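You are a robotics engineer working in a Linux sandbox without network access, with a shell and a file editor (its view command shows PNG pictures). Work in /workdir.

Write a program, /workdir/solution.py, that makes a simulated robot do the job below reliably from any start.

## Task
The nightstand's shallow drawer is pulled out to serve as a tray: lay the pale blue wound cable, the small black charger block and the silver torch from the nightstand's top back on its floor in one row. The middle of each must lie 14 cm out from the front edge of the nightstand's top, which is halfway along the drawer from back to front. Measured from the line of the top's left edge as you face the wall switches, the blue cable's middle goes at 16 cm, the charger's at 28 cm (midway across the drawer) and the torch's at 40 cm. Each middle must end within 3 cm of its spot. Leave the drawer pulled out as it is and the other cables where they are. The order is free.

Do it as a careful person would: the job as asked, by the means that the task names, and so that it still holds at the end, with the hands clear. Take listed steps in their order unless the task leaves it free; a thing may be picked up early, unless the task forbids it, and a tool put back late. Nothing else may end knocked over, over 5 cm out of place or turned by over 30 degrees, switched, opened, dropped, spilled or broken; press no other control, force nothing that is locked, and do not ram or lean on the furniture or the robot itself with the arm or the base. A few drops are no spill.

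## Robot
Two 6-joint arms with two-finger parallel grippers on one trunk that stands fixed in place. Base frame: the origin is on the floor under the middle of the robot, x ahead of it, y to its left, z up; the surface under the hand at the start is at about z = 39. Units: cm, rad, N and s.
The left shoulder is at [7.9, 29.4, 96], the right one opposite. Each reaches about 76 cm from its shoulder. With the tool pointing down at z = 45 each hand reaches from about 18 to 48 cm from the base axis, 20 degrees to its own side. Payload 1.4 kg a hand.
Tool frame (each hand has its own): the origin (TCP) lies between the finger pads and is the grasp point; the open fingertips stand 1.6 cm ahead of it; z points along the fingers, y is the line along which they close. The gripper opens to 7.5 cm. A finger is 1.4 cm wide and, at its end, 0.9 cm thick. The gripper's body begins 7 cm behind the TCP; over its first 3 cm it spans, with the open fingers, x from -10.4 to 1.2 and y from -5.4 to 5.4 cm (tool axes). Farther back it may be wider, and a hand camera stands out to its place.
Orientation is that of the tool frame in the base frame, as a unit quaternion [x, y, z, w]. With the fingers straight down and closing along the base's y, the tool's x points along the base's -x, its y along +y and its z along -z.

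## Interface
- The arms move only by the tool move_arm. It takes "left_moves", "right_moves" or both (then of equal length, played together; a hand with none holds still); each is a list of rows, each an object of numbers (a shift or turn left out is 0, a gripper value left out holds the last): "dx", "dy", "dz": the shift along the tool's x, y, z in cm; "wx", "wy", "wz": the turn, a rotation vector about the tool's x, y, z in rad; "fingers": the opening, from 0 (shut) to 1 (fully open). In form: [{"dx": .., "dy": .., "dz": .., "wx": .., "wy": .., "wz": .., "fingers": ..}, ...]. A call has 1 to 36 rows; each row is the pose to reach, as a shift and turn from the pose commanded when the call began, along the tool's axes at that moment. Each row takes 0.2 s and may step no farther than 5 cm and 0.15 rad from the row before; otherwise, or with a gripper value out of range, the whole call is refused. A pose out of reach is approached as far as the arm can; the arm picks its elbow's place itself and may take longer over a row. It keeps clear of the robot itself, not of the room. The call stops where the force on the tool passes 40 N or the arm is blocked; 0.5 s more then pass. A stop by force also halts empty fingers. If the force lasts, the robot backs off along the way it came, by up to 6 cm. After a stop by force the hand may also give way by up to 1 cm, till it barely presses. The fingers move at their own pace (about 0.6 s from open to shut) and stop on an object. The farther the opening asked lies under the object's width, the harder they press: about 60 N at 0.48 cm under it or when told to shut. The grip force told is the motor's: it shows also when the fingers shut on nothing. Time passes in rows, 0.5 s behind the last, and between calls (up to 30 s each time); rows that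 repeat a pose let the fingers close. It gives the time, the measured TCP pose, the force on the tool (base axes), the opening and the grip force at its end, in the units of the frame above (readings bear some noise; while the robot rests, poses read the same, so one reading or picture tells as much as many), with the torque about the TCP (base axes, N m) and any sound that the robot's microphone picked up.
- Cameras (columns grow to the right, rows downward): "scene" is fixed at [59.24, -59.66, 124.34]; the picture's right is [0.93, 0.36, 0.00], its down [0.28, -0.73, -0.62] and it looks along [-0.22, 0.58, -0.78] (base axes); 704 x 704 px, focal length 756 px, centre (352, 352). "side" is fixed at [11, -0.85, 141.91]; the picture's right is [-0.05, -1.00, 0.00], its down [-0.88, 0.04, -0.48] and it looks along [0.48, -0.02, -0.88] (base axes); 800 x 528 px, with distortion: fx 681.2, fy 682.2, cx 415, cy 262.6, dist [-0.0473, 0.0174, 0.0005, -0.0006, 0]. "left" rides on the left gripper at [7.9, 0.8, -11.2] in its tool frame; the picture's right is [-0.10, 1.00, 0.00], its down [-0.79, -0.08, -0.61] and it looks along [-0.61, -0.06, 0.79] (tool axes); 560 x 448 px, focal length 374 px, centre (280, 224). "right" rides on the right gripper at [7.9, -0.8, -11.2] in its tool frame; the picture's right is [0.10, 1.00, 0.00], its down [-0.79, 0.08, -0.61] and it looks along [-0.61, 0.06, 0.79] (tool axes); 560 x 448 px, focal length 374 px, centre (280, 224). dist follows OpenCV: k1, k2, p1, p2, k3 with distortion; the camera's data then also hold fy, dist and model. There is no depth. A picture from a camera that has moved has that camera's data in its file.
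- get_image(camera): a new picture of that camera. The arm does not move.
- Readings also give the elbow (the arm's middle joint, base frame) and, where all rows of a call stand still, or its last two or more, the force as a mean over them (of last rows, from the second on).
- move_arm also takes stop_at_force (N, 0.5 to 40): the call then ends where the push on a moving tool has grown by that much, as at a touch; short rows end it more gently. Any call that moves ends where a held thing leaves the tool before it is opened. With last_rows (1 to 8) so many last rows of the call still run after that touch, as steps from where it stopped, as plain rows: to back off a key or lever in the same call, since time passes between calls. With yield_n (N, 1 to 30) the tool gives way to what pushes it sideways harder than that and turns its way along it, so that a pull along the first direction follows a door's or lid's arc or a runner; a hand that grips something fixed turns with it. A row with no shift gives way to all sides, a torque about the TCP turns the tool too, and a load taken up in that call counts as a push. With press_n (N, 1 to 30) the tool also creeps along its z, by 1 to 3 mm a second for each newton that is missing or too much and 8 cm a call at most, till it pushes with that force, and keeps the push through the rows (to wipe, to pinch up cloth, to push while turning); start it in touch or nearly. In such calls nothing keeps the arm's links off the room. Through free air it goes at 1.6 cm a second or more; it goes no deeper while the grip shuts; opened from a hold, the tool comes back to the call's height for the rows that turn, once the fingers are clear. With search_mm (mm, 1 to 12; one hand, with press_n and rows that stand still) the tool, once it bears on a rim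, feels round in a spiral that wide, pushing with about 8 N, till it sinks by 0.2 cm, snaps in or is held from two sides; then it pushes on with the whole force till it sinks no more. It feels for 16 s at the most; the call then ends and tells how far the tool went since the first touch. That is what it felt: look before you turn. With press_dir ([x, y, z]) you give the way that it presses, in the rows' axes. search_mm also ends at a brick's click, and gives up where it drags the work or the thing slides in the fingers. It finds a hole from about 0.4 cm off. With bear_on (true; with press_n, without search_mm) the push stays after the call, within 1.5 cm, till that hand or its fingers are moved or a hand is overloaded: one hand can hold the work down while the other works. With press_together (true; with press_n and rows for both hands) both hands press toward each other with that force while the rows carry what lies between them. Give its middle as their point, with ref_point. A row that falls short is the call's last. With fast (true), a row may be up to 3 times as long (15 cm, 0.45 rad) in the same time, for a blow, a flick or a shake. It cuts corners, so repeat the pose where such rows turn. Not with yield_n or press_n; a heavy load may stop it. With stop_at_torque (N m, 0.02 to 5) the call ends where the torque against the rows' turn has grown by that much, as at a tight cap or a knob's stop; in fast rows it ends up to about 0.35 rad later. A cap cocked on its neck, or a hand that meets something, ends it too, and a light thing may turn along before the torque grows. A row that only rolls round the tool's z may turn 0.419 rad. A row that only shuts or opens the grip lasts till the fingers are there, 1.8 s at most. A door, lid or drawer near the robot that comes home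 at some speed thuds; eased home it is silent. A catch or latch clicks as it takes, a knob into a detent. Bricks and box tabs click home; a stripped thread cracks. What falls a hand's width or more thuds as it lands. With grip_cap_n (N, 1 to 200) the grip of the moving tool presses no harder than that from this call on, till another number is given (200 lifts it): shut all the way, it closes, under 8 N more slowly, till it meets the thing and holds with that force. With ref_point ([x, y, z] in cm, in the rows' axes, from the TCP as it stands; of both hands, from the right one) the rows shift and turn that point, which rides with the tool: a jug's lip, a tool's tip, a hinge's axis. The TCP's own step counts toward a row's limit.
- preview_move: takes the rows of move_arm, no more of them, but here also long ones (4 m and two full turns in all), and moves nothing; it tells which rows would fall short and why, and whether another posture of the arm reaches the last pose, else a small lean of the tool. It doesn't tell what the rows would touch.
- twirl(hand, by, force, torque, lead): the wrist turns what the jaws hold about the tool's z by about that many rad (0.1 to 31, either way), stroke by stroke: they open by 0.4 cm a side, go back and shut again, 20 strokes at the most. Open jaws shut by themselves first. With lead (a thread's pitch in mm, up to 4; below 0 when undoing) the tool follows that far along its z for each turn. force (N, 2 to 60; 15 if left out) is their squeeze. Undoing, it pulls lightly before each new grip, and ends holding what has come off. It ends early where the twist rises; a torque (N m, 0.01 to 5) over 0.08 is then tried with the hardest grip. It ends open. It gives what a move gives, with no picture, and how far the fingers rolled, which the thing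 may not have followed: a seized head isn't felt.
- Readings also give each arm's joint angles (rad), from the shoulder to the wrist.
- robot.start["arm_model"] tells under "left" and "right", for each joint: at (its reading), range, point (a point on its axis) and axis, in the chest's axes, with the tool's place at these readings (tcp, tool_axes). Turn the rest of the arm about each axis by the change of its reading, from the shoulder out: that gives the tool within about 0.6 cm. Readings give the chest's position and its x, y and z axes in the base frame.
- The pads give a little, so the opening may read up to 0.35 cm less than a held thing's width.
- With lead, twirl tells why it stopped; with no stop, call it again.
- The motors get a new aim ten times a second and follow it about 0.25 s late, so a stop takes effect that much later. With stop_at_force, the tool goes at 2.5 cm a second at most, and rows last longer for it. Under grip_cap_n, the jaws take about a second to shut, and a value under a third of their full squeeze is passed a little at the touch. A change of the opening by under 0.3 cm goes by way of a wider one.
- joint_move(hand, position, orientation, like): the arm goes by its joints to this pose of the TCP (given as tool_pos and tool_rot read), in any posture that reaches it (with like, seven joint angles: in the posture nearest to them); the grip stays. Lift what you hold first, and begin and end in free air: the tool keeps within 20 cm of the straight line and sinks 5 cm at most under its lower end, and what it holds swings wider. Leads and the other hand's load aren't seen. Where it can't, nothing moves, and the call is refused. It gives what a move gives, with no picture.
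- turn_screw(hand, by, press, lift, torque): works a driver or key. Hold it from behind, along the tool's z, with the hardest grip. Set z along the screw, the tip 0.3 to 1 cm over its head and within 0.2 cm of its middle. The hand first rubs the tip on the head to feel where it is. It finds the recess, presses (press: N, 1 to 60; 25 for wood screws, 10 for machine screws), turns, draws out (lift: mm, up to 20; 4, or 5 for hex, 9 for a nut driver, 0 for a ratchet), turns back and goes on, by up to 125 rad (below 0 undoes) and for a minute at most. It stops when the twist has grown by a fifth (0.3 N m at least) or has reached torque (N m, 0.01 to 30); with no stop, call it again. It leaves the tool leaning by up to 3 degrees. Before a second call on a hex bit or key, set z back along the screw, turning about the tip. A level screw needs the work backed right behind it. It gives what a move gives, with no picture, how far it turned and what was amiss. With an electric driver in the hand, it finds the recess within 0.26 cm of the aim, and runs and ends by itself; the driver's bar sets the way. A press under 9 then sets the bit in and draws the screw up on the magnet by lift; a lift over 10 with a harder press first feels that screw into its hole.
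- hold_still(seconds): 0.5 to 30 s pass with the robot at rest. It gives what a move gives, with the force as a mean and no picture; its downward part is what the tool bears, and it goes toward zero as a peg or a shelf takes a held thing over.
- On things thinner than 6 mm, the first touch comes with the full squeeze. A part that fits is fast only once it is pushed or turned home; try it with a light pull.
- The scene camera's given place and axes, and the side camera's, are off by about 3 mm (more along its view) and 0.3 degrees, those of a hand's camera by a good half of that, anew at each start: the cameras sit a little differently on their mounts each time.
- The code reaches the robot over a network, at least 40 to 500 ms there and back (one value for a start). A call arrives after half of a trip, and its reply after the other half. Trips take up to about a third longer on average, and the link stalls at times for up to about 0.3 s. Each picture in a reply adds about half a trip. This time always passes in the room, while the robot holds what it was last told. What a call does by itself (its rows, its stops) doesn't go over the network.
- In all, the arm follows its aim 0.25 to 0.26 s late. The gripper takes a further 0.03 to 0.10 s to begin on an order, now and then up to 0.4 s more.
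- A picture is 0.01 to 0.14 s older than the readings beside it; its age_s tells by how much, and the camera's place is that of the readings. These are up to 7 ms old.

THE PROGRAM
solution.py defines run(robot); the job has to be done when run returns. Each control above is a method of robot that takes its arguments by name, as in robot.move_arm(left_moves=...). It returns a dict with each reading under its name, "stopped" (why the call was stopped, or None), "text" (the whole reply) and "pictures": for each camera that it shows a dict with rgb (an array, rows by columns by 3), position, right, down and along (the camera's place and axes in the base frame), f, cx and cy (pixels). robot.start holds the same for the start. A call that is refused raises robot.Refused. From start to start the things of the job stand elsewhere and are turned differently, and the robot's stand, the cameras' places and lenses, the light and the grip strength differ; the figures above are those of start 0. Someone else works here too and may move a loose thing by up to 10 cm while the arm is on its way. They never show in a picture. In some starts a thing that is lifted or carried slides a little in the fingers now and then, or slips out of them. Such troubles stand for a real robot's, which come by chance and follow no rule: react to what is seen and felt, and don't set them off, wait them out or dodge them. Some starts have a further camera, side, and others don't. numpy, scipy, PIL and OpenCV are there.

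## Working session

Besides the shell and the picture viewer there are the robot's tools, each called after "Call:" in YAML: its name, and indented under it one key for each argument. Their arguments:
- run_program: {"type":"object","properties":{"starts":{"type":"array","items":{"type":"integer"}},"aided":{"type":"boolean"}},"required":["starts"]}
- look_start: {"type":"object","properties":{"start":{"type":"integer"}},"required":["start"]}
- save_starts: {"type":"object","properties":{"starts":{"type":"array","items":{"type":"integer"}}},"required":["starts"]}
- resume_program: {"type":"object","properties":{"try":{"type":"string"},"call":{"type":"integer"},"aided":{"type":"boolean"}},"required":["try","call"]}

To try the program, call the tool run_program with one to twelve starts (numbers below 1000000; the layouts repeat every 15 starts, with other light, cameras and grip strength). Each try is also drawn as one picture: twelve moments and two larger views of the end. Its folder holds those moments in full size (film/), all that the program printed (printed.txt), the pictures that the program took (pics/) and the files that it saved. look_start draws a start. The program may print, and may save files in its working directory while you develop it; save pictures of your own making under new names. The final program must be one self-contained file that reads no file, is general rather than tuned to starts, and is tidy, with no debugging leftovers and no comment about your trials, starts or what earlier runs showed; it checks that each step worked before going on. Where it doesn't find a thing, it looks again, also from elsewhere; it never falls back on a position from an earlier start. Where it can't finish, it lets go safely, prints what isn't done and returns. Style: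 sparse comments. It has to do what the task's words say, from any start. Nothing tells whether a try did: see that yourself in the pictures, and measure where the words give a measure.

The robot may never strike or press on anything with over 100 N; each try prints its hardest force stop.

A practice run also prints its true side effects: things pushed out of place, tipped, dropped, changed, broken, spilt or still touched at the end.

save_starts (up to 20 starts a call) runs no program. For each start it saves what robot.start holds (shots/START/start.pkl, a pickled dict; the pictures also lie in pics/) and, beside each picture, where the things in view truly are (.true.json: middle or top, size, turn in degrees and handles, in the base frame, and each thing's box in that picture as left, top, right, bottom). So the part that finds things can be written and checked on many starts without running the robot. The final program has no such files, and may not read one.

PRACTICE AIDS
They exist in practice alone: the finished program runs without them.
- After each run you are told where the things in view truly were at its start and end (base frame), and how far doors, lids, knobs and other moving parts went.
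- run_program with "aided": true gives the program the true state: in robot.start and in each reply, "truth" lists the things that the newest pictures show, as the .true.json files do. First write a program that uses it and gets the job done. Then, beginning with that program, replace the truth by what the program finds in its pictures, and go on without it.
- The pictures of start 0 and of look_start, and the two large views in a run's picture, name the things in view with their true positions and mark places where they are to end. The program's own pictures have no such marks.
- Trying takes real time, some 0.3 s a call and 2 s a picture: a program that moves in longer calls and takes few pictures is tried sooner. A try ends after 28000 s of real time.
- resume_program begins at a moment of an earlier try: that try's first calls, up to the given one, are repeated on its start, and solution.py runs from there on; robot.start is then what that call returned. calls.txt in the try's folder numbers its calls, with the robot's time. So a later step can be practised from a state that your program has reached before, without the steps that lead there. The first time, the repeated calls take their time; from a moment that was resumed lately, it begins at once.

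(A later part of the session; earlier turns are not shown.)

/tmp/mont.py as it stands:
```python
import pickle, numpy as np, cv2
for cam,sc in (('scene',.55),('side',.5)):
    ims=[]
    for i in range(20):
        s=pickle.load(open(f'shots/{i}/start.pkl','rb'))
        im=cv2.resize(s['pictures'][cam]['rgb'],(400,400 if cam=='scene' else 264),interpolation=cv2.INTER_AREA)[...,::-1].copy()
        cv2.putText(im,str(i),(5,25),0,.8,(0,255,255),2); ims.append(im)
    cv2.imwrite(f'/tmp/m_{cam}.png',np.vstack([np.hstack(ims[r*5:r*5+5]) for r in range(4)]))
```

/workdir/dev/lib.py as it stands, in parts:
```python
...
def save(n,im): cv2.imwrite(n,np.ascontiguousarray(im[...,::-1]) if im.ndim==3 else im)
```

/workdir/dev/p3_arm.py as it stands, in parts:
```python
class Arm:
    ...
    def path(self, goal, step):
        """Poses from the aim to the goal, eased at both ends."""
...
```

```bash
cd /workdir/dev; cat mk.sh tr.sh; cat p2_see.py; ls; ls /workdir/runs/054_start90008 /workdir/runs/054_start90008/pics | head -80
```

```text
#!/bin/bash
# mk.sh [dev|noside]
cd /workdir/dev
cat p1_head.py p2_see.py p3_arm.py p4_job.py > ../solution.py
if [ -n "$1" ]; then cat dev_tail.py >> ../solution.py; echo "NO_SIDE = $([ $1 = noside ] && echo True || echo False)" >> ../solution.py; fi
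python -m py_compile ../solution.py
#!/bin/bash
sed 's/array//g; s/np.float64//g; s/ minf//g; s/  */ /g; s/\[ /[/g; s/ vs truth/ T/; s/[(),'"'"']//g; s/the commanded pose.*//; s/^\( gap [0-9.]*\).*/\1/; s/^\( touch [-0-9.]* \[[^ ]* [^ ]*\).*/\1]/' /workdir/runs/$1/trace.txt | awk '/^ (gap|touch|carry|#)/{printf "%s;", $0; next} {printf "\n%s", $0}' | cut -c1-420; echo
WOODWORK = [block(*TOP, 20.0, TOP_Z), block(*PANEL, 37.8, PANEL_Z), block(*LEFT_SIDE, 38.0, SIDE_Z),
            block(*RIGHT_SIDE, 38.0, SIDE_Z), block(*FLOOR, 38.0, FLOOR_Z), block(43.0, 45.0, -42.7, 28.7, 20.0, 124.0)]
DRAWER_MOUTH = np.array([(x, y, z) for x, z in ((FLOOR[0], PANEL_Z), (FLOOR[1], SIDE_Z)) for y in FLOOR[2:]])
FINGER = np.vstack([block(-0.8, 0.8, -0.15, 0.95, 0.0, 1.8), block(-10.4, 1.3, -0.15, 2.3, -7.0, -5.0)])
PALM = block(-10.4, 1.6, -5.6, 5.6, -10.0, -6.6)
LEAST_MATCH = {"torch": 0.6, "cable": 0.45, "charger": 0.6}
PRONGS = np.array([[(x, y, 1.15) for x in (1.8, 2.1, 2.4, 2.7) for y in (-0.7, -0.55, 0.55, 0.7)]])


def ramp(values, low, high):
    return np.clip((values - low) / (high - low), 0, 1)


def blurred(image, sigma):
    return cv2.GaussianBlur(image, (0, 0), sigma)


def grown(mask, radius):
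    size = 2 * round(radius) + 1
    return cv2.dilate(mask.astype(np.uint8), cv2.getStructuringElement(cv2.MORPH_ELLIPSE, (size, size)))


def filled(outlines, shape):
    mask = np.zeros(shape, np.uint8)
    for outline in outlines:
        cv2.fillConvexPoly(mask, np.rint(outline * 16).astype(np.int32), 1, cv2.LINE_8, 4)
    return mask


def climb(score, start, steps):
    """The highest score near start, and the parameters that give it."""
    simplex = start + np.vstack([np.zeros(len(start)), np.diag(steps)])
    best = optimize.minimize(lambda p: -score(p), start, method="Nelder-Mead",
                             options=dict(initial_simplex=simplex, xatol=0.05, fatol=np.inf, maxfev=200))
    return -best.fun, best.x


def highest(results):
    return max(results, key=lambda result: result[0])


def peaks(scores, count, spacing):
    found = np.argwhere(scores == ndimage.maximum_filter(scores, spacing))
    return found[np.argsort(-scores[tuple(found.T)])[:count]]


def surface(stand, height):
    """The map's cells as points at that height over the top and the drawer's floor."""
    return stand.to_base(np.dstack([MAP, np.where(ON_TOP, TOP_Z, FLOOR_Z) + height]))


class View:
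    """A picture with its camera, and how much each pixel looks like wood or like one of the things."""

    def __init__(self, picture, arm=None):
        self.position = np.array(picture["position"], float)
        self.axes = np.array([picture[key] for key in ("right", "down", "along")], float)
        self.focal = np.array([picture["f"], picture.get("fy", picture["f"])])
        self.centre = np.array([picture["cx"], picture["cy"]]) - 0.5
        self.distortion = picture.get("dist", [0.0] * 5)
        red, green, blue = cv2.split(np.log(blurred(picture["rgb"].astype(np.float32), 0.7) + 6))
        plain = red - green <= max(0.25, np.percentile(red - green, 10))
        redness = red - green - np.median((red - green)[plain])
        self.wood = ramp(redness, 0.17, 0.35)
        wooden = self.wood >= self.wood.max()
        tint = blue - red - np.median((blue - red)[plain])
        bluish = ramp(tint, 0.09, 0.2)
        light = green - np.median(red[wooden])
        shade = np.minimum(ndimage.uniform_filter((red - np.median(red[wooden])) * wooden, 41)
                           / (ndimage.uniform_filter(wooden * 1.0, 41) + 0.01), 0).astype(np.float32)
        self.looks = {"cable": (1 - self.wood) * bluish,
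                      "torch": (1 - self.wood) * (1 - bluish) * ramp(light - shade, -0.25, 0.15),
                      "charger": (1 - self.wood) * (1 - bluish) * ramp(light - 2 * tint, 0.3, 0.0)}
        self.free = np.ones_like(self.wood)
        self.pivot, self.play, self.slack = self.position, 0.4, 0.25
        if arm:
            finger = FINGER + (0, arm.gap / 2, 0)
            parts = [rotation(arm.pose).apply(part) + arm.pose[:3] for part in (finger, finger * (1, -1, 1), PALM)]
            self.free -= self.silhouette(parts)
            self.pivot, self.play, self.slack = arm.pose[:3], 3.0, 0.75
            mirrored = redness / max(np.median(redness[wooden]), 0.5)  # from near, the torch's flanks mirror the wood
            self.looks["torch"] = ramp(mirrored, 0.75, 0.45) * (1 - bluish) * ramp(light - shade, -0.5, -0.1)
        self.shows = {TOP_Z: self.free, FLOOR_Z: self.free}

    def project(self, points):
        p = (points - self.position) @ self.axes.T
        depth = np.maximum(p[..., 2], 0.5)
        x, y = p[..., 0] / depth, p[..., 1] / depth
        k1, k2, p1, p2, k3 = self.distortion
        r = np.minimum(x * x + y * y, 1.2)
        gain = 1 + r * (k1 + r * (k2 + r * k3))
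        bent = [x * gain + 2 * p1 * x * y + p2 * (r + 2 * x * x), y * gain + p1 * (r + 2 * y * y) + 2 * p2 * x * y]
        return np.clip(np.stack(bent, -1) * self.focal + self.centre, -30000, 30000).astype(np.float32)

    def scale(self, point):
        return self.focal[0] / max((point - self.position) @ self.axes[2], 8.0)

    def sample(self, image, points, corner=(0, 0)):
        return cv2.remap(image, self.project(points) - np.float32(corner), None, cv2.INTER_LINEAR)

    def outlines(self, parts):
        return [cv2.convexHull(self.project(part))[:, 0] for part in parts]

    def silhouette(self, parts):
        return filled(self.outlines(parts), self.wood.shape)

    def woodwork(self, stand):
        return self.silhouette([stand.to_base(part) for part in WOODWORK])

    def edges(self, sigma):
        """Weights that add up highest over a silhouette that covers the wood and runs along its rim."""
        around = blurred(self.wood * self.free, sigma) / (blurred(self.free, sigma) + 1e-3)
        return ((self.wood - around) / sigma + 0.03 * (around > 0.95)) * self.free

    def align(self, stand, marks=None):
        """Turns the camera within its play till it sees the nightstand, and the marks on it, where they are."""
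        position, axes = self.position, self.axes

        def fit(angles, edges):
            turn = Rotation.from_rotvec(angles @ axes, degrees=True)
            self.position, self.axes = self.pivot + turn.apply(position - self.pivot), turn.apply(axes)
            score = (edges[0] * self.woodwork(stand)).sum() - 4 * (angles @ angles) / self.play**2
            if marks is not None and len(marks):
                score -= self.sample(edges[0], marks[None]).sum() * (CELL * self.scale(marks.mean(0))) ** 2
            return score

        grid = np.linspace(-2, 2, 9) * self.play
        _, best = search(fit, [self], grid, grid, 3 + 2 * self.play)
        fit(best, [self.wood])
        top = self.silhouette([stand.to_base(WOODWORK[0])])
        mouth = self.silhouette([stand.to_base(DRAWER_MOUTH)])
        lid = self.silhouette([stand.to_base(block(*TOP, TOP_Z, TOP_Z))])
        self.shows = {TOP_Z: self.free * (top | self.woodwork(stand)), FLOOR_Z: self.free * (mouth > lid)}
        return self

    def mapped(self, image, stand, height):
        """The image laid onto the map, with zero where the surface is out of sight."""
        points = surface(stand, height)
        on_top, on_floor = (self.sample(image * self.shows[z], points) for z in (TOP_Z, FLOOR_Z))
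        return on_top * within(MAP, TOP) + on_floor * within(MAP, FLOOR)

    def match(self, name, place, shown, close_up=False):
        """Up to 1 where, of the pixels shown, the thing's silhouette has its colour and the rim round it has not."""
        outlines = self.outlines([place.to_base(part) for part in SHAPES[name]])
        rim = max(round(0.8 * self.scale(place.to_base([0, 0, 1]))), 2)
        corners = np.vstack(outlines)
        low = np.maximum(corners.min(0).astype(int) - rim, 0)
        high = np.minimum(corners.max(0).astype(int) + rim + 2, self.wood.shape[::-1])
        if (high <= low).any():
            return 0.0
        window = np.s_[low[1]:high[1], low[0]:high[0]]
        shown, look = shown[window], self.looks[name][window]
        body = filled([outline - low for outline in outlines], shown.shape)
        inside, around = body * shown, (cv2.blur(body * 255, (2 * rim + 1,) * 2) * (1 - body)) * shown
        whole = max(body.sum(), 1 if close_up else 0.7 * sum(map(cv2.contourArea, outlines)))
        contrast = (inside * look).sum() / (inside.sum() + 1) - (around * look).sum() / (around.sum() + 1)
        if name == "charger":
            contrast += 0.1 * self.sample(1 - self.wood[window], place.to_base(PRONGS), low).mean()
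        return max(contrast, 0.0) * min(1.3 * inside.sum() / whole, 1.0)


def search(fit, views, xs, ys, sigma):
    """The three parameters at which fit(parameters, edges of the views) is highest: first on a grid, then finely."""
    coarse, fine = ([view.edges(s) for view in views] for s in (sigma, 3))
    scores = np.array([[fit(np.array([x, y, 0.0]), coarse) for y in ys] for x in xs])
    steps = np.full(3, xs[1] - xs[0])
    results = []
    for i, j in peaks(scores, 3, 3):
        _, rough = climb(lambda p: fit(p, coarse), np.array([xs[i], ys[j], 0.0]), steps)
        results.append(climb(lambda p: fit(p, fine), rough, steps / 3))
    return highest(results)


def fit_stand(views, xs, ys):
    def fit(p, edges):
        return sum((edge * view.woodwork(Frame(p[:2], p[2]))).sum() for view, edge in zip(views, edges))

    return search(fit, views, xs, ys, 8)[1]


def find_stand(fixed, moving):
    """Where the nightstand stands: roughly by all views together, then by each fixed camera. None if unseen."""
    rough = fit_stand(fixed + moving, np.arange(38, 67, 1.5), np.arange(-15, 15.5, 1.5))
    near = np.linspace(-3, 3, 5)
    fits = [fit_stand([view], rough[0] + near, rough[1] + near) for view in fixed]
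    mean = np.mean([p for p in fits if np.linalg.norm((p - rough)[:2]) < 5] or [rough], axis=0)
    stand = Frame(mean[:2], mean[2])
    seen = any(((view.wood - 0.3) * view.woodwork(stand)).sum() > 0 for view in fixed + moving)
    return stand if seen else None


def candidates(view, stand, name):
    """The likeliest places of the thing, by its footprint against the view laid onto the top and onto the floor."""
    yaws, kernels, found = np.arange(0, 180, 15), [], []
    for yaw in yaws:
        parts = [turned(part[:, :2], yaw)[:, ::-1].astype(np.float32) / CELL + 42 for part in SHAPES[name]]
        body = filled([cv2.convexHull(part)[:, 0] for part in parts], (85, 85))
        rim = grown(body, 5) - grown(body, 2)
        kernels.append(body / body.sum() - rim / rim.sum())
    for level, ground in ((TOP_Z, TOP), (FLOOR_Z, WHOLE_FLOOR)):
        points = stand.to_base(np.dstack([MAP, np.full(ON_TOP.shape, level + 1.3)]))
        look = view.sample(view.looks[name] * view.shows[level], points) * within(MAP, ground)
        scores = [cv2.filter2D(look, -1, kernel, borderType=cv2.BORDER_CONSTANT) for kernel in kernels]
        best, which = np.max(scores, 0), np.argmax(scores, 0)
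        found += [(best[i, j], Frame(stand.to_base(MAP[i, j]), stand.yaw + yaws[which[i, j]], level))
                  for i, j in peaks(best, 2, 25)]
    return [place for score, place in sorted(found, key=lambda guess: -guess[0])[:2] if score > 0.2]


def half_turns(name, place, step):
    """The place, and the same turned on the spot by that step again and again."""
    pivot = np.vstack(SHAPES[name])[:, :2].mean(0)
    return [Frame(place.to_base(pivot) - turned(pivot, place.yaw + turn), place.yaw + turn, place.z)
            for turn in range(0, 360, step)]


def find_thing(views, stand, name, least_match, others, likely_yaw):
    """Where the thing lies, or None if no view shows it well enough. Others is a map of what else is in the drawer."""
    def matches(place):
        return [view.match(name, place, view.shows[place.z]) for view in views]

    def evidence(place):
        return np.sort(matches(place)) - 0.15 * others[cells(stand.from_base(place.xy))]

    def fitted(start):
        score, p = climb(lambda p: sum(matches(Frame(p[:2], 10 * p[2], start.z))),
                         np.r_[start.xy, start.yaw / 10], [0.6, 0.6, 1.0])
        return score, Frame(p[:2], wrap(10 * p[2]), start.z)

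    def merit(score, place):
        if place.z == TOP_Z:  # at the top's edge, only the flank that stands out past the wood tells head from tail
            score = (score + sum(view.match(name, place, view.free) for view in views)) / 2
        return score + 0.03 * len(views) * (likely_yaw is not None and abs(wrap(place.yaw - likely_yaw)) < 45)

    guesses = [guess for view in views for guess in candidates(view, stand, name)]
    fits = [fitted(start) for guess in guesses for start in half_turns(name, guess, 90 if name == "charger" else 180)]
    if not fits:
        return None
    best = max((place for _, place in fits), key=lambda place: evidence(place)[-2:].sum())
    _, best = highest((merit(score, place), place) for score, place in fits
                      if place.z == best.z and np.linalg.norm(place.xy - best.xy) < 3)
    return best if evidence(best)[-1] > least_match else None


def sight(view, name, place, least_match):
    """Where a hand's camera sees the thing that is expected at the place, or None if it is not near there."""
    def shifted(p):
        return Frame(place.xy + p[:2], place.yaw + 10 * p[2], place.z + p[3])

    def score(p):
        doubt = (p[:2] @ p[:2]) / 1.5**2 + (p[2] / 2) ** 2 + (p[3] / 0.7) ** 2
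        return view.match(name, shifted(p), view.free, close_up=True) - 0.012 * doubt

    grid = [np.array([x, y, 0, 0]) for x in np.arange(-3, 3.1, 1.5) for y in np.arange(-3, 3.1, 1.5)]
    value, best = climb(score, max(grid, key=score), [0.6, 0.6, 0.8, 0.4])
    return shifted(best) if value > least_match else None


def clutter(views, stand, name=None, place=None):
    """The map's cells that no view shows to be bare wood, leaving out the thing named."""
    taken = np.zeros(ON_TOP.shape, bool)
    for height in (0.3, 1.4):
        layer = within(MAP, TOP, 0.8) | within(MAP, FLOOR, 0.8)
        ground = layer.copy()
        for view in views:
            bare = view.wood
            if name:
                own = view.silhouette([place.to_base(part) for part in SHAPES[name]])
                bare = np.maximum(bare, grown(own, (0.8 + view.slack) * view.scale(place.to_base([0, 0, 1]))))
            layer &= grown(ground & (view.mapped(bare, stand, height) < 0.5), view.slack / CELL) > 0
        taken |= layer
    return taken


def landmarks(views, stand):
    """Points on the small loose things that the views show."""
    taken = clutter(views, stand)
    wide = grown(grown(~taken, 3.0 / CELL) == 0, 4.0 / CELL) > 0
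    inner = within(MAP, TOP, 3.0) | within(MAP, FLOOR, 3.0)
    return surface(stand, 0.9)[taken & inner & ~wide]


aided_tail.py
build.py
cab.py
col.py
collect_tail.py
data.py
dev_tail.py
exp2_tail.py
exp3_tail.py
exp4_tail.py
exp5_tail.py
exp6_tail.py
exp7_tail.py
exp8_tail.py
exp9_tail.py
exp_tail.py
final_v2.py
hand.py
herr.py
herr2.py
hovdata.py
lib.py
mk.sh
mkdrag.sh
mkdrop.sh
mont.py
old
p1_head.py
p2_see.py
p3_arm.py
p4_job.py
pil.py
replay.py
show.py
show2.py
shp.py
stereo.py
sub.py
t_61210.py
t_al.py
t_body.py
t_body2.py
t_body3.py
t_cmp.py
t_crowd.py
t_dim.py
t_drag.py
t_false.py
t_find.py
t_find2.py
t_flip.py
t_flip2.py
t_flip3.py
t_hov.py
t_margin.py
t_ov.py
t_shadow.py
t_sight.py
t_sight2.py
t_sight3.py
t_stand.py
t_stand2.py
t_stat.py
t_surv.py
t_torch.py
t_z.py
tclear.py
tdrop.py
tfar.py
tplan.py
tr.sh
wf.py
/workdir/runs/054_start90008:
calls.txt
film
film.png
pics
printed.txt
solution.py

/workdir/runs/054_start90008/pics:
000_left.json
000_left.png
000_right.json
000_right.png
000_scene.json
000_scene.png
000_side.json
000_side.png
006_scene.json
006_scene.png
007_side.json
007_side.png
012_right.json
012_right.png
016_right.json
016_right.png
059_scene.json
059_scene.png
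060_side.json
060_side.png
066_right.json
066_right.png
069_right.json
069_right.png
108_scene.json
108_scene.png
109_side.json
109_side.png
114_left.json
114_left.png
117_left.json
117_left.png
144_scene.json
144_scene.png
145_side.json
145_side.png
150_left.json
150_left.png
153_left.json
153_left.png
191_scene.json
191_scene.png
192_side.json
192_side.png
196_left.json
196_left.png
202_scene.json
202_scene.png
203_side.json
203_side.png
207_left.json
207_left.png
211_left.json
211_left.png
228_scene.json
228_scene.png
229_side.json
229_side.png
232_left.json
232_left.png
234_left.json
234_left.png
239_right.json
239_right.png
242_right.json
242_right.png
249_left.json
249_left.png
252_left.json
252_left.png
298_scene.json
```

```bash
cd /workdir/dev; cat dev_tail.py; cat mont.py | head -30; ls /workdir/runs/054_start90008/pics | grep left.png | tr '\n' ' '; python - <<'E'
from PIL import Image, ImageDraw
import glob,os
fs=[f for f in sorted(glob.glob('/workdir/runs/054_start90008/pics/*_left.png')) if int(os.path.basename(f)[:3])>100]
fs=[f for f in fs if os.path.basename(f)[:3] not in ('150','153','207','211','232','234')]
W,H=420,336
im=Image.new('RGB',(W*3,H*((len(fs)+2)//3)))
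for i,f in enumerate(fs):
    a=Image.open(f).convert('RGB').resize((W,H)); ImageDraw.Draw(a).text((4,4),os.path.basename(f),fill='yellow'); im.paste(a,((i%3)*W,(i//3)*H))
im.save('/tmp/m90008.png')
E
```

```text
import pickle, time
np.set_printoptions(precision=1, suppress=True, linewidth=200)
LOG, TR, ST = [], {}, dict(pics=0)
def truth_things(reply):
    out = {}
    for t in reply.get('truth', []):
        n = t['name']
        if n == 'wound cable': n = {7.4: 'cable', 9.6: 'white', 10.2: 'dark'}.get(max(t['size']), 'other')
        if n == 'nightstand drawer': n = 'floor' if 'top' in t else 'drawer'
        out[n] = t
    return out
def tplace(name):
    t = TR.get(name)
    return t and Frame(np.array(t['centre'][:2]), t['yaw'] + (90 if name == 'charger' else 0), TOP_Z if t['centre'][2] > 48 else FLOOR_Z)
def note(*a):
    with open('trace.txt', 'a') as f: print(*a, file=f)
def _view(self, camera):
    r = self.robot.get_image(camera=camera); TR.update(truth_things(r))
    LOG.append(dict(cam=camera, pic=r['pictures'][camera], truth=dict(TR), poses={h: a.pose.copy() for h, a in self.arms.items()}, gaps={h: a.gap for h, a in self.arms.items()}))
    return View(r['pictures'][camera], self.arms.get(camera))
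Job.view = _view
def wrapf(owner, name, after):
    f = getattr(owner, name) if not isinstance(owner, dict) else owner[name]
    def g(*a, **k):
        r = f(*a, **k); after(r, *a, **k); return r
    if isinstance(owner, dict): owner[name] = g
    else: setattr(owner, name, g)
def a_survey(r, self, thorough):
    out = []
    for n in FROM_LEFT:
        p, t = self.places.get(n), tplace(n)
        out.append(f"{n[:5]} " + ("None" if p is None else f"{p.xy}{p.yaw:.0f} m{self.miss(n):.1f}" + (f" e{np.linalg.norm(p.xy - t.xy):.1f}/{wrap(p.yaw - t.yaw):.0f}" if t else "")))
    note(f"#{len(LOG)} survey{'T' if thorough else ''}", *out, 'D', [v for k, v in TR.get('drawer', {}).items() if k in ('slid', 'slid_to', 'travel', 'joint')] or TR.get('floor', {}).get('top'))
wrapf(Job, 'survey', a_survey)
wrapf(globals(), 'plan', lambda r, room, name, place, failed: note('  plan', name, r and (r.grasp.hand[0], r.grasp.pose, round(r.grasp.gap, 1), r.release[:4], round(r.cost))))
def a_sight(r, view, name, place, least):
    t = tplace(name); LOG[-1].update(name=name, expect=(place.xy, place.yaw, place.z), seen=r and (r.xy, r.yaw, r.z))
    hd = LOG[-1]['poses'][LOG[-1]['cam']][3]
    note(f'  #{len(LOG)} sight', r and (turned(r.xy - place.xy, -hd), round(wrap(r.yaw - place.yaw)), round(r.z - place.z, 1)), 'vs truth', r and t and (turned(r.xy - t.xy, -hd), round(wrap(r.yaw - t.yaw))))
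wrapf(globals(), 'sight', a_sight)
wrapf(Arm, 'touch_down', lambda r, self, goal: note('  touch', r and round(r, 2), (self.pose - goal)))
wrapf(Arm, 'set_gap', lambda r, self, gap, lift=0, **k: note('  gap', self.gap, self.pose - self.aim))
def a_follow(r, self, poses, gaps, **k):
    if self.gap < 4.6 and not len(gaps) and len(poses) > 3: note('   carry', round(self.gap, 2), 'z', round(self.pose[2]))
wrapf(Arm, 'follow', a_follow)
_print = print
def print(*a, file=None, **k):
    _print(*a, file=file, **k)
    if file is None: note('  >>', *a)
_run = run
def run(robot):
    robot.start['pictures'] = dict.fromkeys(['scene'] if NO_SIDE else ['scene', 'side'])
    try: _run(robot)
    finally: pickle.dump(LOG, open('log.pkl', 'wb'))
def a_drag(r, self, move): note('  DRAG done', r, self.arms[move.grasp.hand].pose - self.arms[move.grasp.hand].aim)
wrapf(Job, 'drag', a_drag)
import sys,pickle,numpy as np,cv2
sys.path.insert(0,'/workdir/dev'); import lib
def montage(ims,cols,w=None):
    if w: ims=[cv2.resize(i,(w,int(i.shape[0]*w/i.shape[1])),interpolation=cv2.INTER_AREA) for i in ims]
    H=max(i.shape[0] for i in ims); W=max(i.shape[1] for i in ims); rows=-(-len(ims)//cols)
    out=np.zeros((rows*H,cols*W,3),np.uint8)
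    for k,i in enumerate(ims): out[k//cols*H:k//cols*H+i.shape[0],k%cols*W:k%cols*W+i.shape[1]]=i if i.ndim==3 else i[...,None]
    return out
000_left.png 114_left.png 117_left.png 150_left.png 153_left.png 196_left.png 207_left.png 211_left.png 232_left.png 234_left.png 249_left.png 252_left.png 303_left.png 306_left.png 339_left.png 342_left.png 
```

View /tmp/m90008.png

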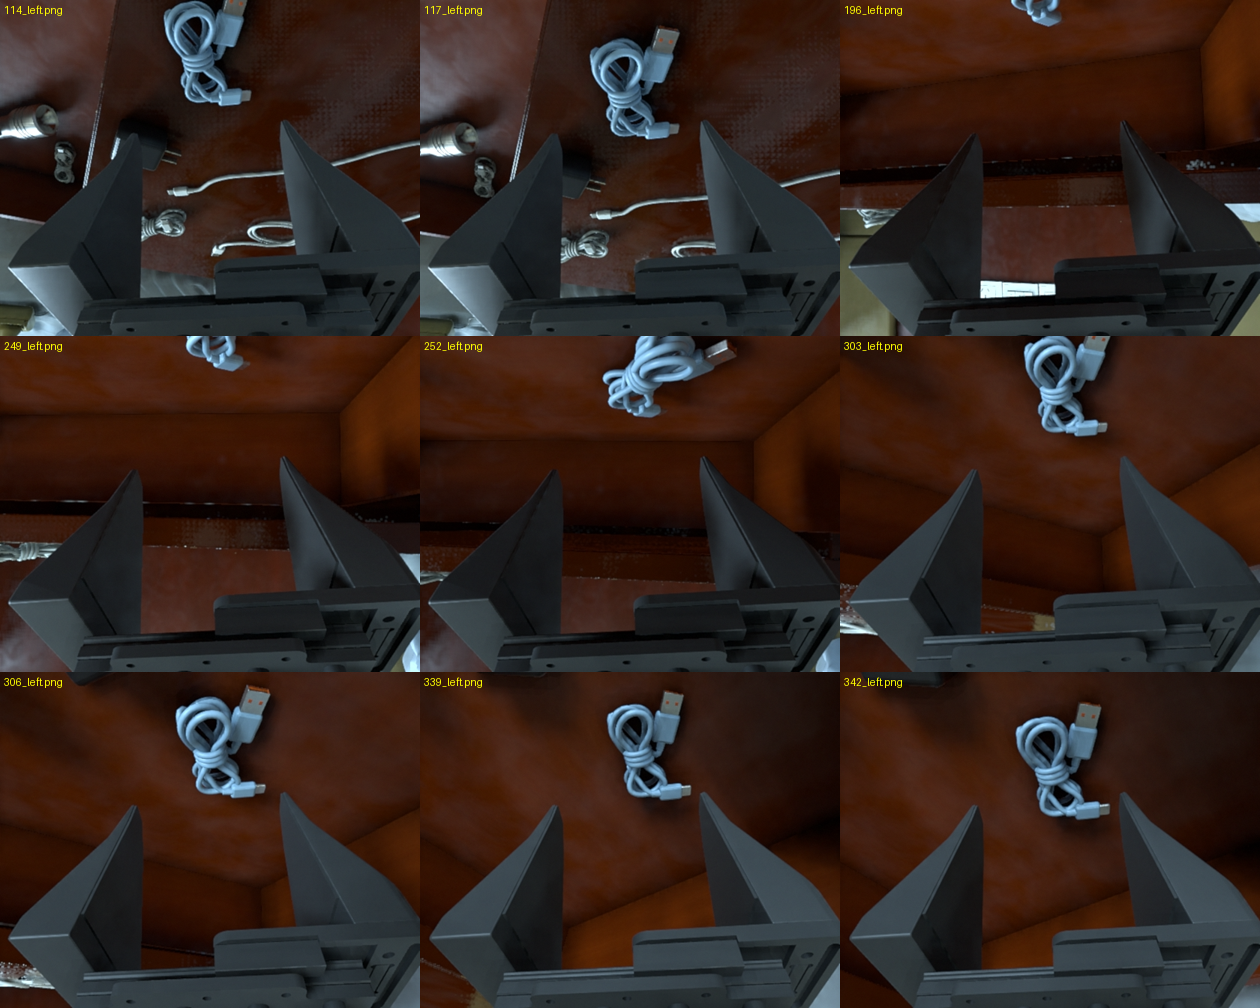

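```bash
cd /workdir/runs; for d in 048* 049* 050* 051* 052* ; do echo "$d low=$(grep -c carry_height $d/solution.py) $(tail -3 $d/solution.py | tr '\n' ' ' | cut -c1-10) $(grep -o 'DROP.*=.*' $d/solution.py | head -1 | cut -c1-80)"; done; cat ../dev/mkdrop.sh; for d in 052*; do echo $d; ../dev/tr.sh $d; done
```

```text
048_start61200 low=0     if nam DROPS = dict(cable=(-3.0, -0.8), charger=(-2.8, -1.2))
048_start61201 low=0     if nam DROPS = dict(cable=(-3.0, -0.8), charger=(-2.8, -1.2))
048_start61203 low=0     if nam DROPS = dict(cable=(-3.0, -0.8), charger=(-2.8, -1.2))
048_start61204 low=0     if nam DROPS = dict(cable=(-3.0, -0.8), charger=(-2.8, -1.2))
048_start61208 low=0     if nam DROPS = dict(cable=(-3.0, -0.8), charger=(-2.8, -1.2))
048_start61210 low=0     if nam DROPS = dict(cable=(-3.0, -0.8), charger=(-2.8, -1.2))
049_start61200 low=0 def a_repo 
049_start61203 low=0 def a_repo 
049_start61210 low=0 def a_repo 
050_start61201 low=0     if nam DROPS = dict(cable=(-4.5, -1.5), charger=(-6, -3))
050_start61202 low=0     if nam DROPS = dict(cable=(-4.5, -1.5), charger=(-6, -3))
050_start61204 low=0     if nam DROPS = dict(cable=(-4.5, -1.5), charger=(-6, -3))
050_start61205 low=0     if nam DROPS = dict(cable=(-4.5, -1.5), charger=(-6, -3))
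050_start61206 low=0     if nam DROPS = dict(cable=(-4.5, -1.5), charger=(-6, -3))
050_start61207 low=0     if nam DROPS = dict(cable=(-4.5, -1.5), charger=(-6, -3))
050_start61209 low=0     if nam DROPS = dict(cable=(-4.5, -1.5), charger=(-6, -3))
050_start61211 low=0     if nam DROPS = dict(cable=(-4.5, -1.5), charger=(-6, -3))
051_start50023 low=0     if nam DROPS = dict(torch=(-10, 1))
051_start61200 low=0     if nam DROPS = dict(torch=(-10, 1))
051_start61201 low=0     if nam DROPS = dict(torch=(-10, 1))
051_start61206 low=0     if nam DROPS = dict(torch=(-10, 1))
051_start61209 low=0     if nam DROPS = dict(torch=(-10, 1))
051_start61213 low=0     if nam DROPS = dict(torch=(-10, 1))
052_start61200 low=0     if nam DROPS = dict(charger=(-14, -13.9), torch=(-15,-14))
052_start61208 low=0     if nam DROPS = dict(charger=(-14, -13.9), torch=(-15,-14))
052_start61213 low=0     if nam DROPS = dict(charger=(-14, -13.9), torch=(-15,-14))
#!/bin/bash
cd /workdir/dev; ./mk.sh dev; echo "DROPS = $1" >> ../solution.py; cat exp8_tail.py >> ../solution.py; python -m py_compile ../solution.py
052_start61200

#2 survey torch [63.6 -25.3]0 e0.7/0 cable [53.4 9. ]-87 e0.7/-1 charg [51.7 1.6]-2 e0.4/-2 D [33.0 -5.0 39.0]
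 plan torch r [60.7 -25.3 54.  0.3 28.  0. ] 6.6 [31.6 -13.7 41.  50.3] 11 #3 sight [-0.2 0.2] 0 0.2 T [-0.5 -0.4] 0; #4 sight [0.1 0.1] 0 0.0 T [-0.4 -0.3] 0; touch -0.4 [0.4 0.1]; gap 2.94; carry 2.94 z 55; carry 2.94 z 59;
 DROP torch at -14.8
#6 survey torch [31.2 -14.8]50 m3.1 e0.6/1 cable [53.4 9.1]-87 e0.7/-1 charg [51.7 1.6]-1 e0.4/-1 D [33.0 -5.0 39.0]
 LANDED torch [-15.3 -8.9 41.2] 49.0 0 [39.0 43.4]
 plan torch r [29.3 -17.  40.9 50.  0.  0. ] 6.6 [30.  -17.7 40.9 20. ] 4 #7 sight [1.2 0.1] 0 -0.8 T [0.6 0.1] 1; #8 sight [0.  0.1] 0 -0.6 T [0.6 0.2] 1; touch -0.33 [-0.3 -0.2]; gap 2.89; carry 2.89 z 43; carry 2.89 z 46; carry 2.89 z 46; touch -0.25 [0. 0.]; gap 6.63;
#10 survey torch [33.1 -16.7]21 m0.8 e0.7/1 cable [53.3 9. ]-87 e0.7/-1 charg [51.7 1.6]-1 e0.4/-1 D [33.0 -5.0 39.0]
 plan cable l [53.5 10.6 54.3 -77.8 16.  4. ] 7.5 [32.6 7.8 41.3 -37.8] 3
 plan charger l [50.1 1.6 54.  -0.6 24.  0. ] 6.0 [32.5 -3.9 41.  -80.6] 4 #11 sight [0.1 0.6] -1 -0.0 T [0.7 0.3] -1; #12 sight [-0.1 -0. ] 1 0.0 T [0.6 0.2] -1; touch -0.16 [0.4 -0.2]; gap 3.04; carry 3.04 z 56; carry 3.04 z 60; carry 3.04 z 60; carry 3.04 z 45; touch 0.76 [0.1 -0.1]; gap 7.47;
#14 survey torch [33. -16.7]20 m0.8 e0.8/0 cable [33.3 6.3]-39 m0.6 e0.6/1 charg [51.7 1.6]-1 e0.4/-1 D [33.0 -5.0 39.0]
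 plan charger l [50.1 1.6 54.  -0.5 24.  0. ] 6.8 [32.5 -3.9 41.  -80.5] 3 #15 sight [0.8 -0.4] 0 -0.2 T [0.8 -0.8] 0; #16 sight [-0.1 0. ] 1 -0.1 T [0.7 -0.8] 1; touch 0.17 [0.3 -0.2]; gap 3.53; carry 3.53 z 57; carry 3.53 z 60; carry 3.53 z 60; gap 6.0;
 DROP charger at -13.9
#18 survey torch [33.1 -16.7]20 m0.8 e0.8/0 cable [33.5 6.3]-41 m0.7 e0.6/-1 charg [33.5 -4. ]-82 m1.6 e0.2/-3 D [33.0 -5.0 39.0]
 LANDED charger [-13.2 1.6 40.1] -169.0 90 [39.0 41.3]
 plan charger r [33.5 -3.7 40.9 98.  4.  0. ] 6.8 [32.8 -5.1 40.9 88. ] 1 #19 sight [0.7 0. ] 2 -0.3 T [0.5 0.1] -1; #20 sight [0.3 0.1] 2 -0.6 T [0.7 0.2] 1; touch -0.18 [0.1 0.1]; gap 3.48; carry 3.48 z 44; touch -0.11 [0. 0.1]; gap 6.75;
#22 survey torch [33. -16.7]20 m0.8 e0.8/0 cable [33.4 6.2]-40 m0.7 e0.7/-0 charg [32.4 -5.1]-94 m0.5 e0.1/-1 D [33.0 -5.0 39.0]
 >> Done: the torch lies 0.8 cm from its spot.
 >> Done: the cable lies 0.7 cm from its spot.
 >> Done: the charger lies 0.5 cm from its spot.

052_start61208

#2 survey torch [63.8 -16. ]0 e0.3/0 cable [53.4 22. ]121 e0.2/-4 charg [51.8 12.1]-0 e0.1/-0 D [33.0 5.0 39.0]
 plan torch r [60.9 -16.  54.  0.4 32.  0. ] 6.6 [31.9 -3.2 41.  50.4] 12 #3 sight [0.1 -0.2] 0 -0.3 T [-0.2 -0.2] 0; #4 sight [0.1 -0. ] 0 -0.3 T [-0.1 -0.2] 0; touch -0.49 [0.2 0.1]; gap 2.94; carry 2.94 z 55; carry 2.94 z 59;
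 DROP torch at -14.3
#6 survey torch [32.4 -4. ]48 m3.0 e0.1/1 cable [53.3 22.1]121 e0.1/-4 charg [51.8 12.1]1 e0.1/1 D [33.0 5.0 39.0]
 LANDED torch [-14.8 -9.1 41.2] 47.0 0 [39.0 43.4]
 plan torch r [30.4 -6.1 40.9 47.5 0.  0. ] 6.6 [30.5 -8.3 40.9 27.5] 3 #7 sight [0.3 0.5] -1 -0.7 T [0.4 0.5] 0; #8 sight [-0. -0.] 0 -0.7 T [0.4 0.5] 0; touch -0.1 [0.1 0.1]; gap 2.95; carry 2.95 z 43; carry 2.95 z 46; touch -0.08 [0. 0.1]; gap 6.58;
#10 survey torch [32.9 -6.6]26 m0.4 e0.1/0 cable [53.3 22.1]120 e0.2/-5 charg [51.7 12.2]1 e0.2/1 D [33.0 5.0 39.0]
 plan cable l [52.9 22.  54.3 -59.7 12.  -4. ] 7.4 [32.7 16.9 41.3 -49.7] 1
 plan charger l [50.4 12.1 54.  1.3 12.  0. ] 6.8 [32.  5.9 41.  -38.7] 1 #11 sight [-0.6 -0.2] 5 -0.1 T [-0.5 -0.4] 1; #12 sight [-0.1 0.1] 1 -0.0 T [-0.6 -0.3] 2; touch -0.72 [0.3 0.]; gap 3.64; carry 3.64 z 56; carry 3.64 z 60; carry 3.64 z 61; carry 3.64 z 45; touch -0.75 [-0.3 0.2]; gap 7.38;
#14 survey torch [32.9 -6.6]26 m0.4 e0.1/-0 cable [33. 17.5]132 m0.5 e0.1/-2 charg [51.8 12. ]-0 e0.1/-0 D [33.0 5.0 39.0]
 plan charger l [50.5 12.1 54.  -0.3 12.  0. ] 6.8 [32.1 5.9 41.  -40.3] 1 #15 sight [-0.1 0. ] 2 -0.7 T [0.1 0.1] 2; #16 sight [0.1 -0.1] -1 -0.6 T [0.1 0. ] 1; touch -0.47 [0.2 -0.1]; gap 3.47; carry 3.47 z 56; carry 3.47 z 60; carry 3.47 z 61; gap 5.97;
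 DROP charger at -13.9
#18 survey torch [32.8 -6.6]26 m0.4 e0.0/-0 cable [33. 17.5]132 m0.4 e0.1/-2 charg [33.6 4.9]-43 m0.5 e0.2/-2 D [33.0 5.0 39.0]
 LANDED charger [-13.6 -0.4 40.1] -131.0 90 [39.0 41.3]
 plan charger l [32.7 5.7 40.9 -42.9 4.  0. ] 6.8 [32.2 5.9 40.9 -42.9] 0 #19 sight [0.2 -0.2] 4 -0.3 T [0.1 0. ] 2; #20 sight [0.1 -0. ] -1 -0.7 T [0.1 -0. ] 2; touch -0.34 [0.1 -0.2]; gap 3.5; carry 3.5 z 44; carry 3.5 z 46; touch -0.37 [-0.1 -0.]; gap 6.77;
#22 survey torch [32.8 -6.6]26 m0.5 e0.0/0 cable [33. 17.4]132 m0.4 e0.1/-2 charg [33.2 4.7]-45 m0.3 e0.1/-3 D [33.0 5.0 39.0]
 >> Done: the torch lies 0.5 cm from its spot.
 >> Done: the cable lies 0.4 cm from its spot.
 >> Done: the charger lies 0.3 cm from its spot.

052_start61213

#2 survey torch [69.3 -25.8]0 e0.3/0 cable [55.6 14.4]177 e0.5/-3 charg [57.4 2. ]2 e0.7/2 D [38.0 -5.0 39.0]
 plan torch r [66.4 -25.8 53.9 0.1 44.  0. ] 6.6 [37.1 -11.6 40.9 60.1] 15 #3 sight [-0.2 -0.4] 3 1.0 T [0.  -0.5] 3; #4 sight [0.5 -0.1] 0 0.8 T [0.5 -0.5] 3; touch 0.23 [0. -0.]; gap 2.94; carry 2.93 z 55; carry 2.93 z 59;
 DROP torch at -14.6
#6 survey torch [37.9 -11.8]62 m5.2 e0.4/2 cable [55.7 14.4]178 e0.6/-2 charg [57.3 2. ]3 e0.6/3 D [38.0 -5.0 39.0]
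 LANDED torch [-15. -6.7 41.2] 60.0 0 [39.0 43.4]
 plan torch r [36.6 -14.4 40.9 62.5 0.  0. ] 6.6 [35.8 -17.5 40.9 22.5] 4 #7 sight [0.8 1.4] 0 0.0 T [1. 1.] 3; #8 sight [0.2 0.1] 0 -0.6 T [1.1 1.2] 3; touch -0.42 [0.1 0.2]; gap 2.96; carry 2.96 z 43; carry 2.95 z 60; carry 2.95 z 60; carry 2.95 z 44; touch -0.32 [0.2 0.1]; gap 6.61;
#10 survey torch [38.7 -15.7]18 m1.4 e0.5/-0 cable [55.7 14.5]178 e0.6/-2 charg [57.4 2. ]3 e0.7/3 D [38.0 -5.0 39.0]
 plan cable l [55.5 13.9 54.3 7.  20.  -4. ] 7.5 [38.2 6.7 41.3 -33. ] 2
 plan charger l [55.6 2.1 54.  -6.8 36.  0. ] 7.3 [37.5 -3.6 41.  -56.8] 5 #11 sight [-0.6 0.4] -3 -0.2 T [-0.1 0.2] -5; #12 sight [0.4 -0.1] 1 -0.5 T [0.4 0.2] -5; touch -0.34 [0.1 -0.]; gap 2.65; carry 2.64 z 56; carry 2.64 z 60; carry 2.64 z 61; carry 2.64 z 45; touch -0.12 [-0. -0.1]; gap 7.49;
#14 survey torch [38.9 -15.7]18 m1.4 e0.7/0 cable [38.6 8.1]151 m1.2 e0.6/-1 charg [57.4 2.1]5 e0.7/5 D [38.0 -5.0 39.0]
 plan charger l [55.6 2.1 54.  -4.5 36.  0. ] 7.3 [37.5 -3.6 41.  -54.5] 5 #15 sight [-1.2 0.2] -6 0.1 T [-0.5 0.3] -1; #16 sight [0.1 -0. ] 1 0.1 T [-0.4 0.3] 0; touch -0.3 [0.3 -0.2]; gap 3.55; carry 3.55 z 56; carry 3.55 z 60; carry 3.55 z 60; gap 6.01;
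 DROP charger at -13.9
#18 survey torch [38.9 -15.6]17 m1.5 e0.7/-1 cable [38.6 8.1]151 m1.1 e0.6/-1 charg [39.4 -3.9]-52 m1.4 e0.7/-1 D [38.0 -5.0 39.0]
 LANDED charger [-13.6 0.7 40.1] -141.0 90 [39.0 41.3]
 plan charger l [38.3 -2.6 41.  -52.4 32.  0. ] 6.8 [37.4 -3.7 41.  -52.4] 3 #19 sight [2.1 -0.8] 0 -0.6 T [2.1 -0.1] -1; #20 sight [-0.4 -0.1] -2 -1.2 T [1.6 -0.2] -3; touch -0.27 [0. -0.1]; gap 3.49; carry 3.49 z 43; touch -0.34 [0.1 -0.1]; gap 6.79;
#22 survey torch [38.7 -15.7]18 m1.4 e0.5/-0 cable [38.5 8. ]150 m1.1 e0.5/-2 charg [38.7 -5.3]-53 m0.3 e0.7/-2 D [38.1 -5.0 39.0]
 >> Done: the torch lies 1.4 cm from its spot.
 >> Done: the cable lies 1.1 cm from its spot.
 >> Done: the charger lies 0.3 cm from its spot.
```

```bash
cd /workdir/runs; for r in $(ls | cut -c1-3 | sort -u | awk '$1>=22'); do n=$(ls -d ${r}_* | wc -l); d=$(ls -d ${r}_* | head -1); echo "$r n=$n $(grep -h '^GRIP_FORCE' $d/solution.py | cut -c13-70) drops=$(grep -c '^DROPS' $d/solution.py) left=$(cat ${r}_*/printed.txt | grep -c 'left the tool') nofirm_cable=$(cat ${r}_*/printed.txt | grep -c -i 'hold of the cable') nofirm_other=$(cat ${r}_*/printed.txt | grep -i 'hold of the' | grep -vc cable)"; done; grep -H -B1 -i 'hold of the cable' 04[0-7]*/printed.txt 053*/printed.txt 054*/printed.txt | cut -c1-130
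```

```text
022 n=8  drops=0 left=1 nofirm_cable=1 nofirm_other=0
023 n=6  drops=0 left=1 nofirm_cable=0 nofirm_other=0
024 n=1  drops=0 left=0 nofirm_cable=0 nofirm_other=0
025 n=1  drops=0 left=1 nofirm_cable=0 nofirm_other=0
026 n=1  drops=0 left=0 nofirm_cable=0 nofirm_other=0
027 n=1  drops=0 left=1 nofirm_cable=0 nofirm_other=0
028 n=1  drops=0 left=0 nofirm_cable=0 nofirm_other=0
029 n=1  drops=0 left=0 nofirm_cable=0 nofirm_other=0
030 n=4  drops=0 left=2 nofirm_cable=0 nofirm_other=0
031 n=1  drops=0 left=0 nofirm_cable=0 nofirm_other=0
032 n=1  drops=0 left=0 nofirm_cable=0 nofirm_other=0
033 n=1  drops=0 left=0 nofirm_cable=0 nofirm_other=0
034 n=5  drops=0 left=2 nofirm_cable=1 nofirm_other=0
035 n=1  drops=0 left=0 nofirm_cable=0 nofirm_other=0
036 n=12  drops=0 left=3 nofirm_cable=1 nofirm_other=1
037 n=1  drops=0 left=0 nofirm_cable=0 nofirm_other=0
038 n=1  drops=0 left=0 nofirm_cable=0 nofirm_other=0
039 n=1  drops=0 left=0 nofirm_cable=0 nofirm_other=0
040 n=1  drops=0 left=0 nofirm_cable=0 nofirm_other=0
041 n=3  drops=0 left=0 nofirm_cable=0 nofirm_other=0
042 n=12  drops=0 left=5 nofirm_cable=0 nofirm_other=1
043 n=12  drops=0 left=7 nofirm_cable=2 nofirm_other=2
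044 n=1  drops=0 left=0 nofirm_cable=0 nofirm_other=0
045 n=2  drops=0 left=1 nofirm_cable=0 nofirm_other=0
046 n=5  drops=0 left=5 nofirm_cable=2 nofirm_other=2
047 n=6  drops=1 left=0 nofirm_cable=0 nofirm_other=0
048 n=6  drops=1 left=1 nofirm_cable=0 nofirm_other=2
049 n=3  drops=0 left=0 nofirm_cable=0 nofirm_other=0
050 n=8  drops=1 left=7 nofirm_cable=3 nofirm_other=2
051 n=6  drops=1 left=1 nofirm_cable=2 nofirm_other=0
052 n=3  drops=1 left=0 nofirm_cable=0 nofirm_other=0
053 n=5  {"torch": 200, "cable": 20, "charger": 200}  # N drops=0 left=4 nofirm_cable=1 nofirm_other=0
054 n=12  {"torch": 200, "cable": 20, "charger": 200}  # N drops=0 left=7 nofirm_cable=4 nofirm_other=0
043_start61209/printed.txt-The left arm was stopped: stopped in row 4 (left hand): the held thing left the tool; the commanded pos
043_start61209/printed.txt:The fingers got no firm hold of the cable.
--
043_start82509/printed.txt-The left arm was stopped: stopped in row 4 (left hand): the held thing left the tool; the commanded pos
043_start82509/printed.txt:The fingers got no firm hold of the cable.
--
046_start50022/printed.txt-The left arm was stopped: stopped in row 4 (left hand): the held thing left the tool; the commanded pos
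046_start50022/printed.txt:The fingers got no firm hold of the cable.
--
046_start61214/printed.txt-The fingers got no firm hold of the torch.
046_start61214/printed.txt:The fingers got no firm hold of the cable.
--
053_start50022/printed.txt-The left arm was stopped: stopped in row 4 (left hand): the held thing left the tool; the commanded pos
053_start50022/printed.txt:The fingers got no firm hold of the cable.
--
054_start90000/printed.txt-The left arm was stopped: stopped in row 4 (left hand): the held thing left the tool; the commanded pos
054_start90000/printed.txt:The fingers got no firm hold of the cable.
--
054_start90007/printed.txt-The left arm was stopped: stopped in row 4 (left hand): the held thing left the tool; the commanded pos
054_start90007/printed.txt:The fingers got no firm hold of the cable.
--
054_start90008/printed.txt-The cable does not lie as the survey showed.
054_start90008/printed.txt:The fingers got no firm hold of the cable.
--
054_start90011/printed.txt-The left arm was stopped: stopped in row 4 (left hand): the held thing left the tool; the commanded pos
054_start90011/printed.txt:The fingers got no firm hold of the cable.
```

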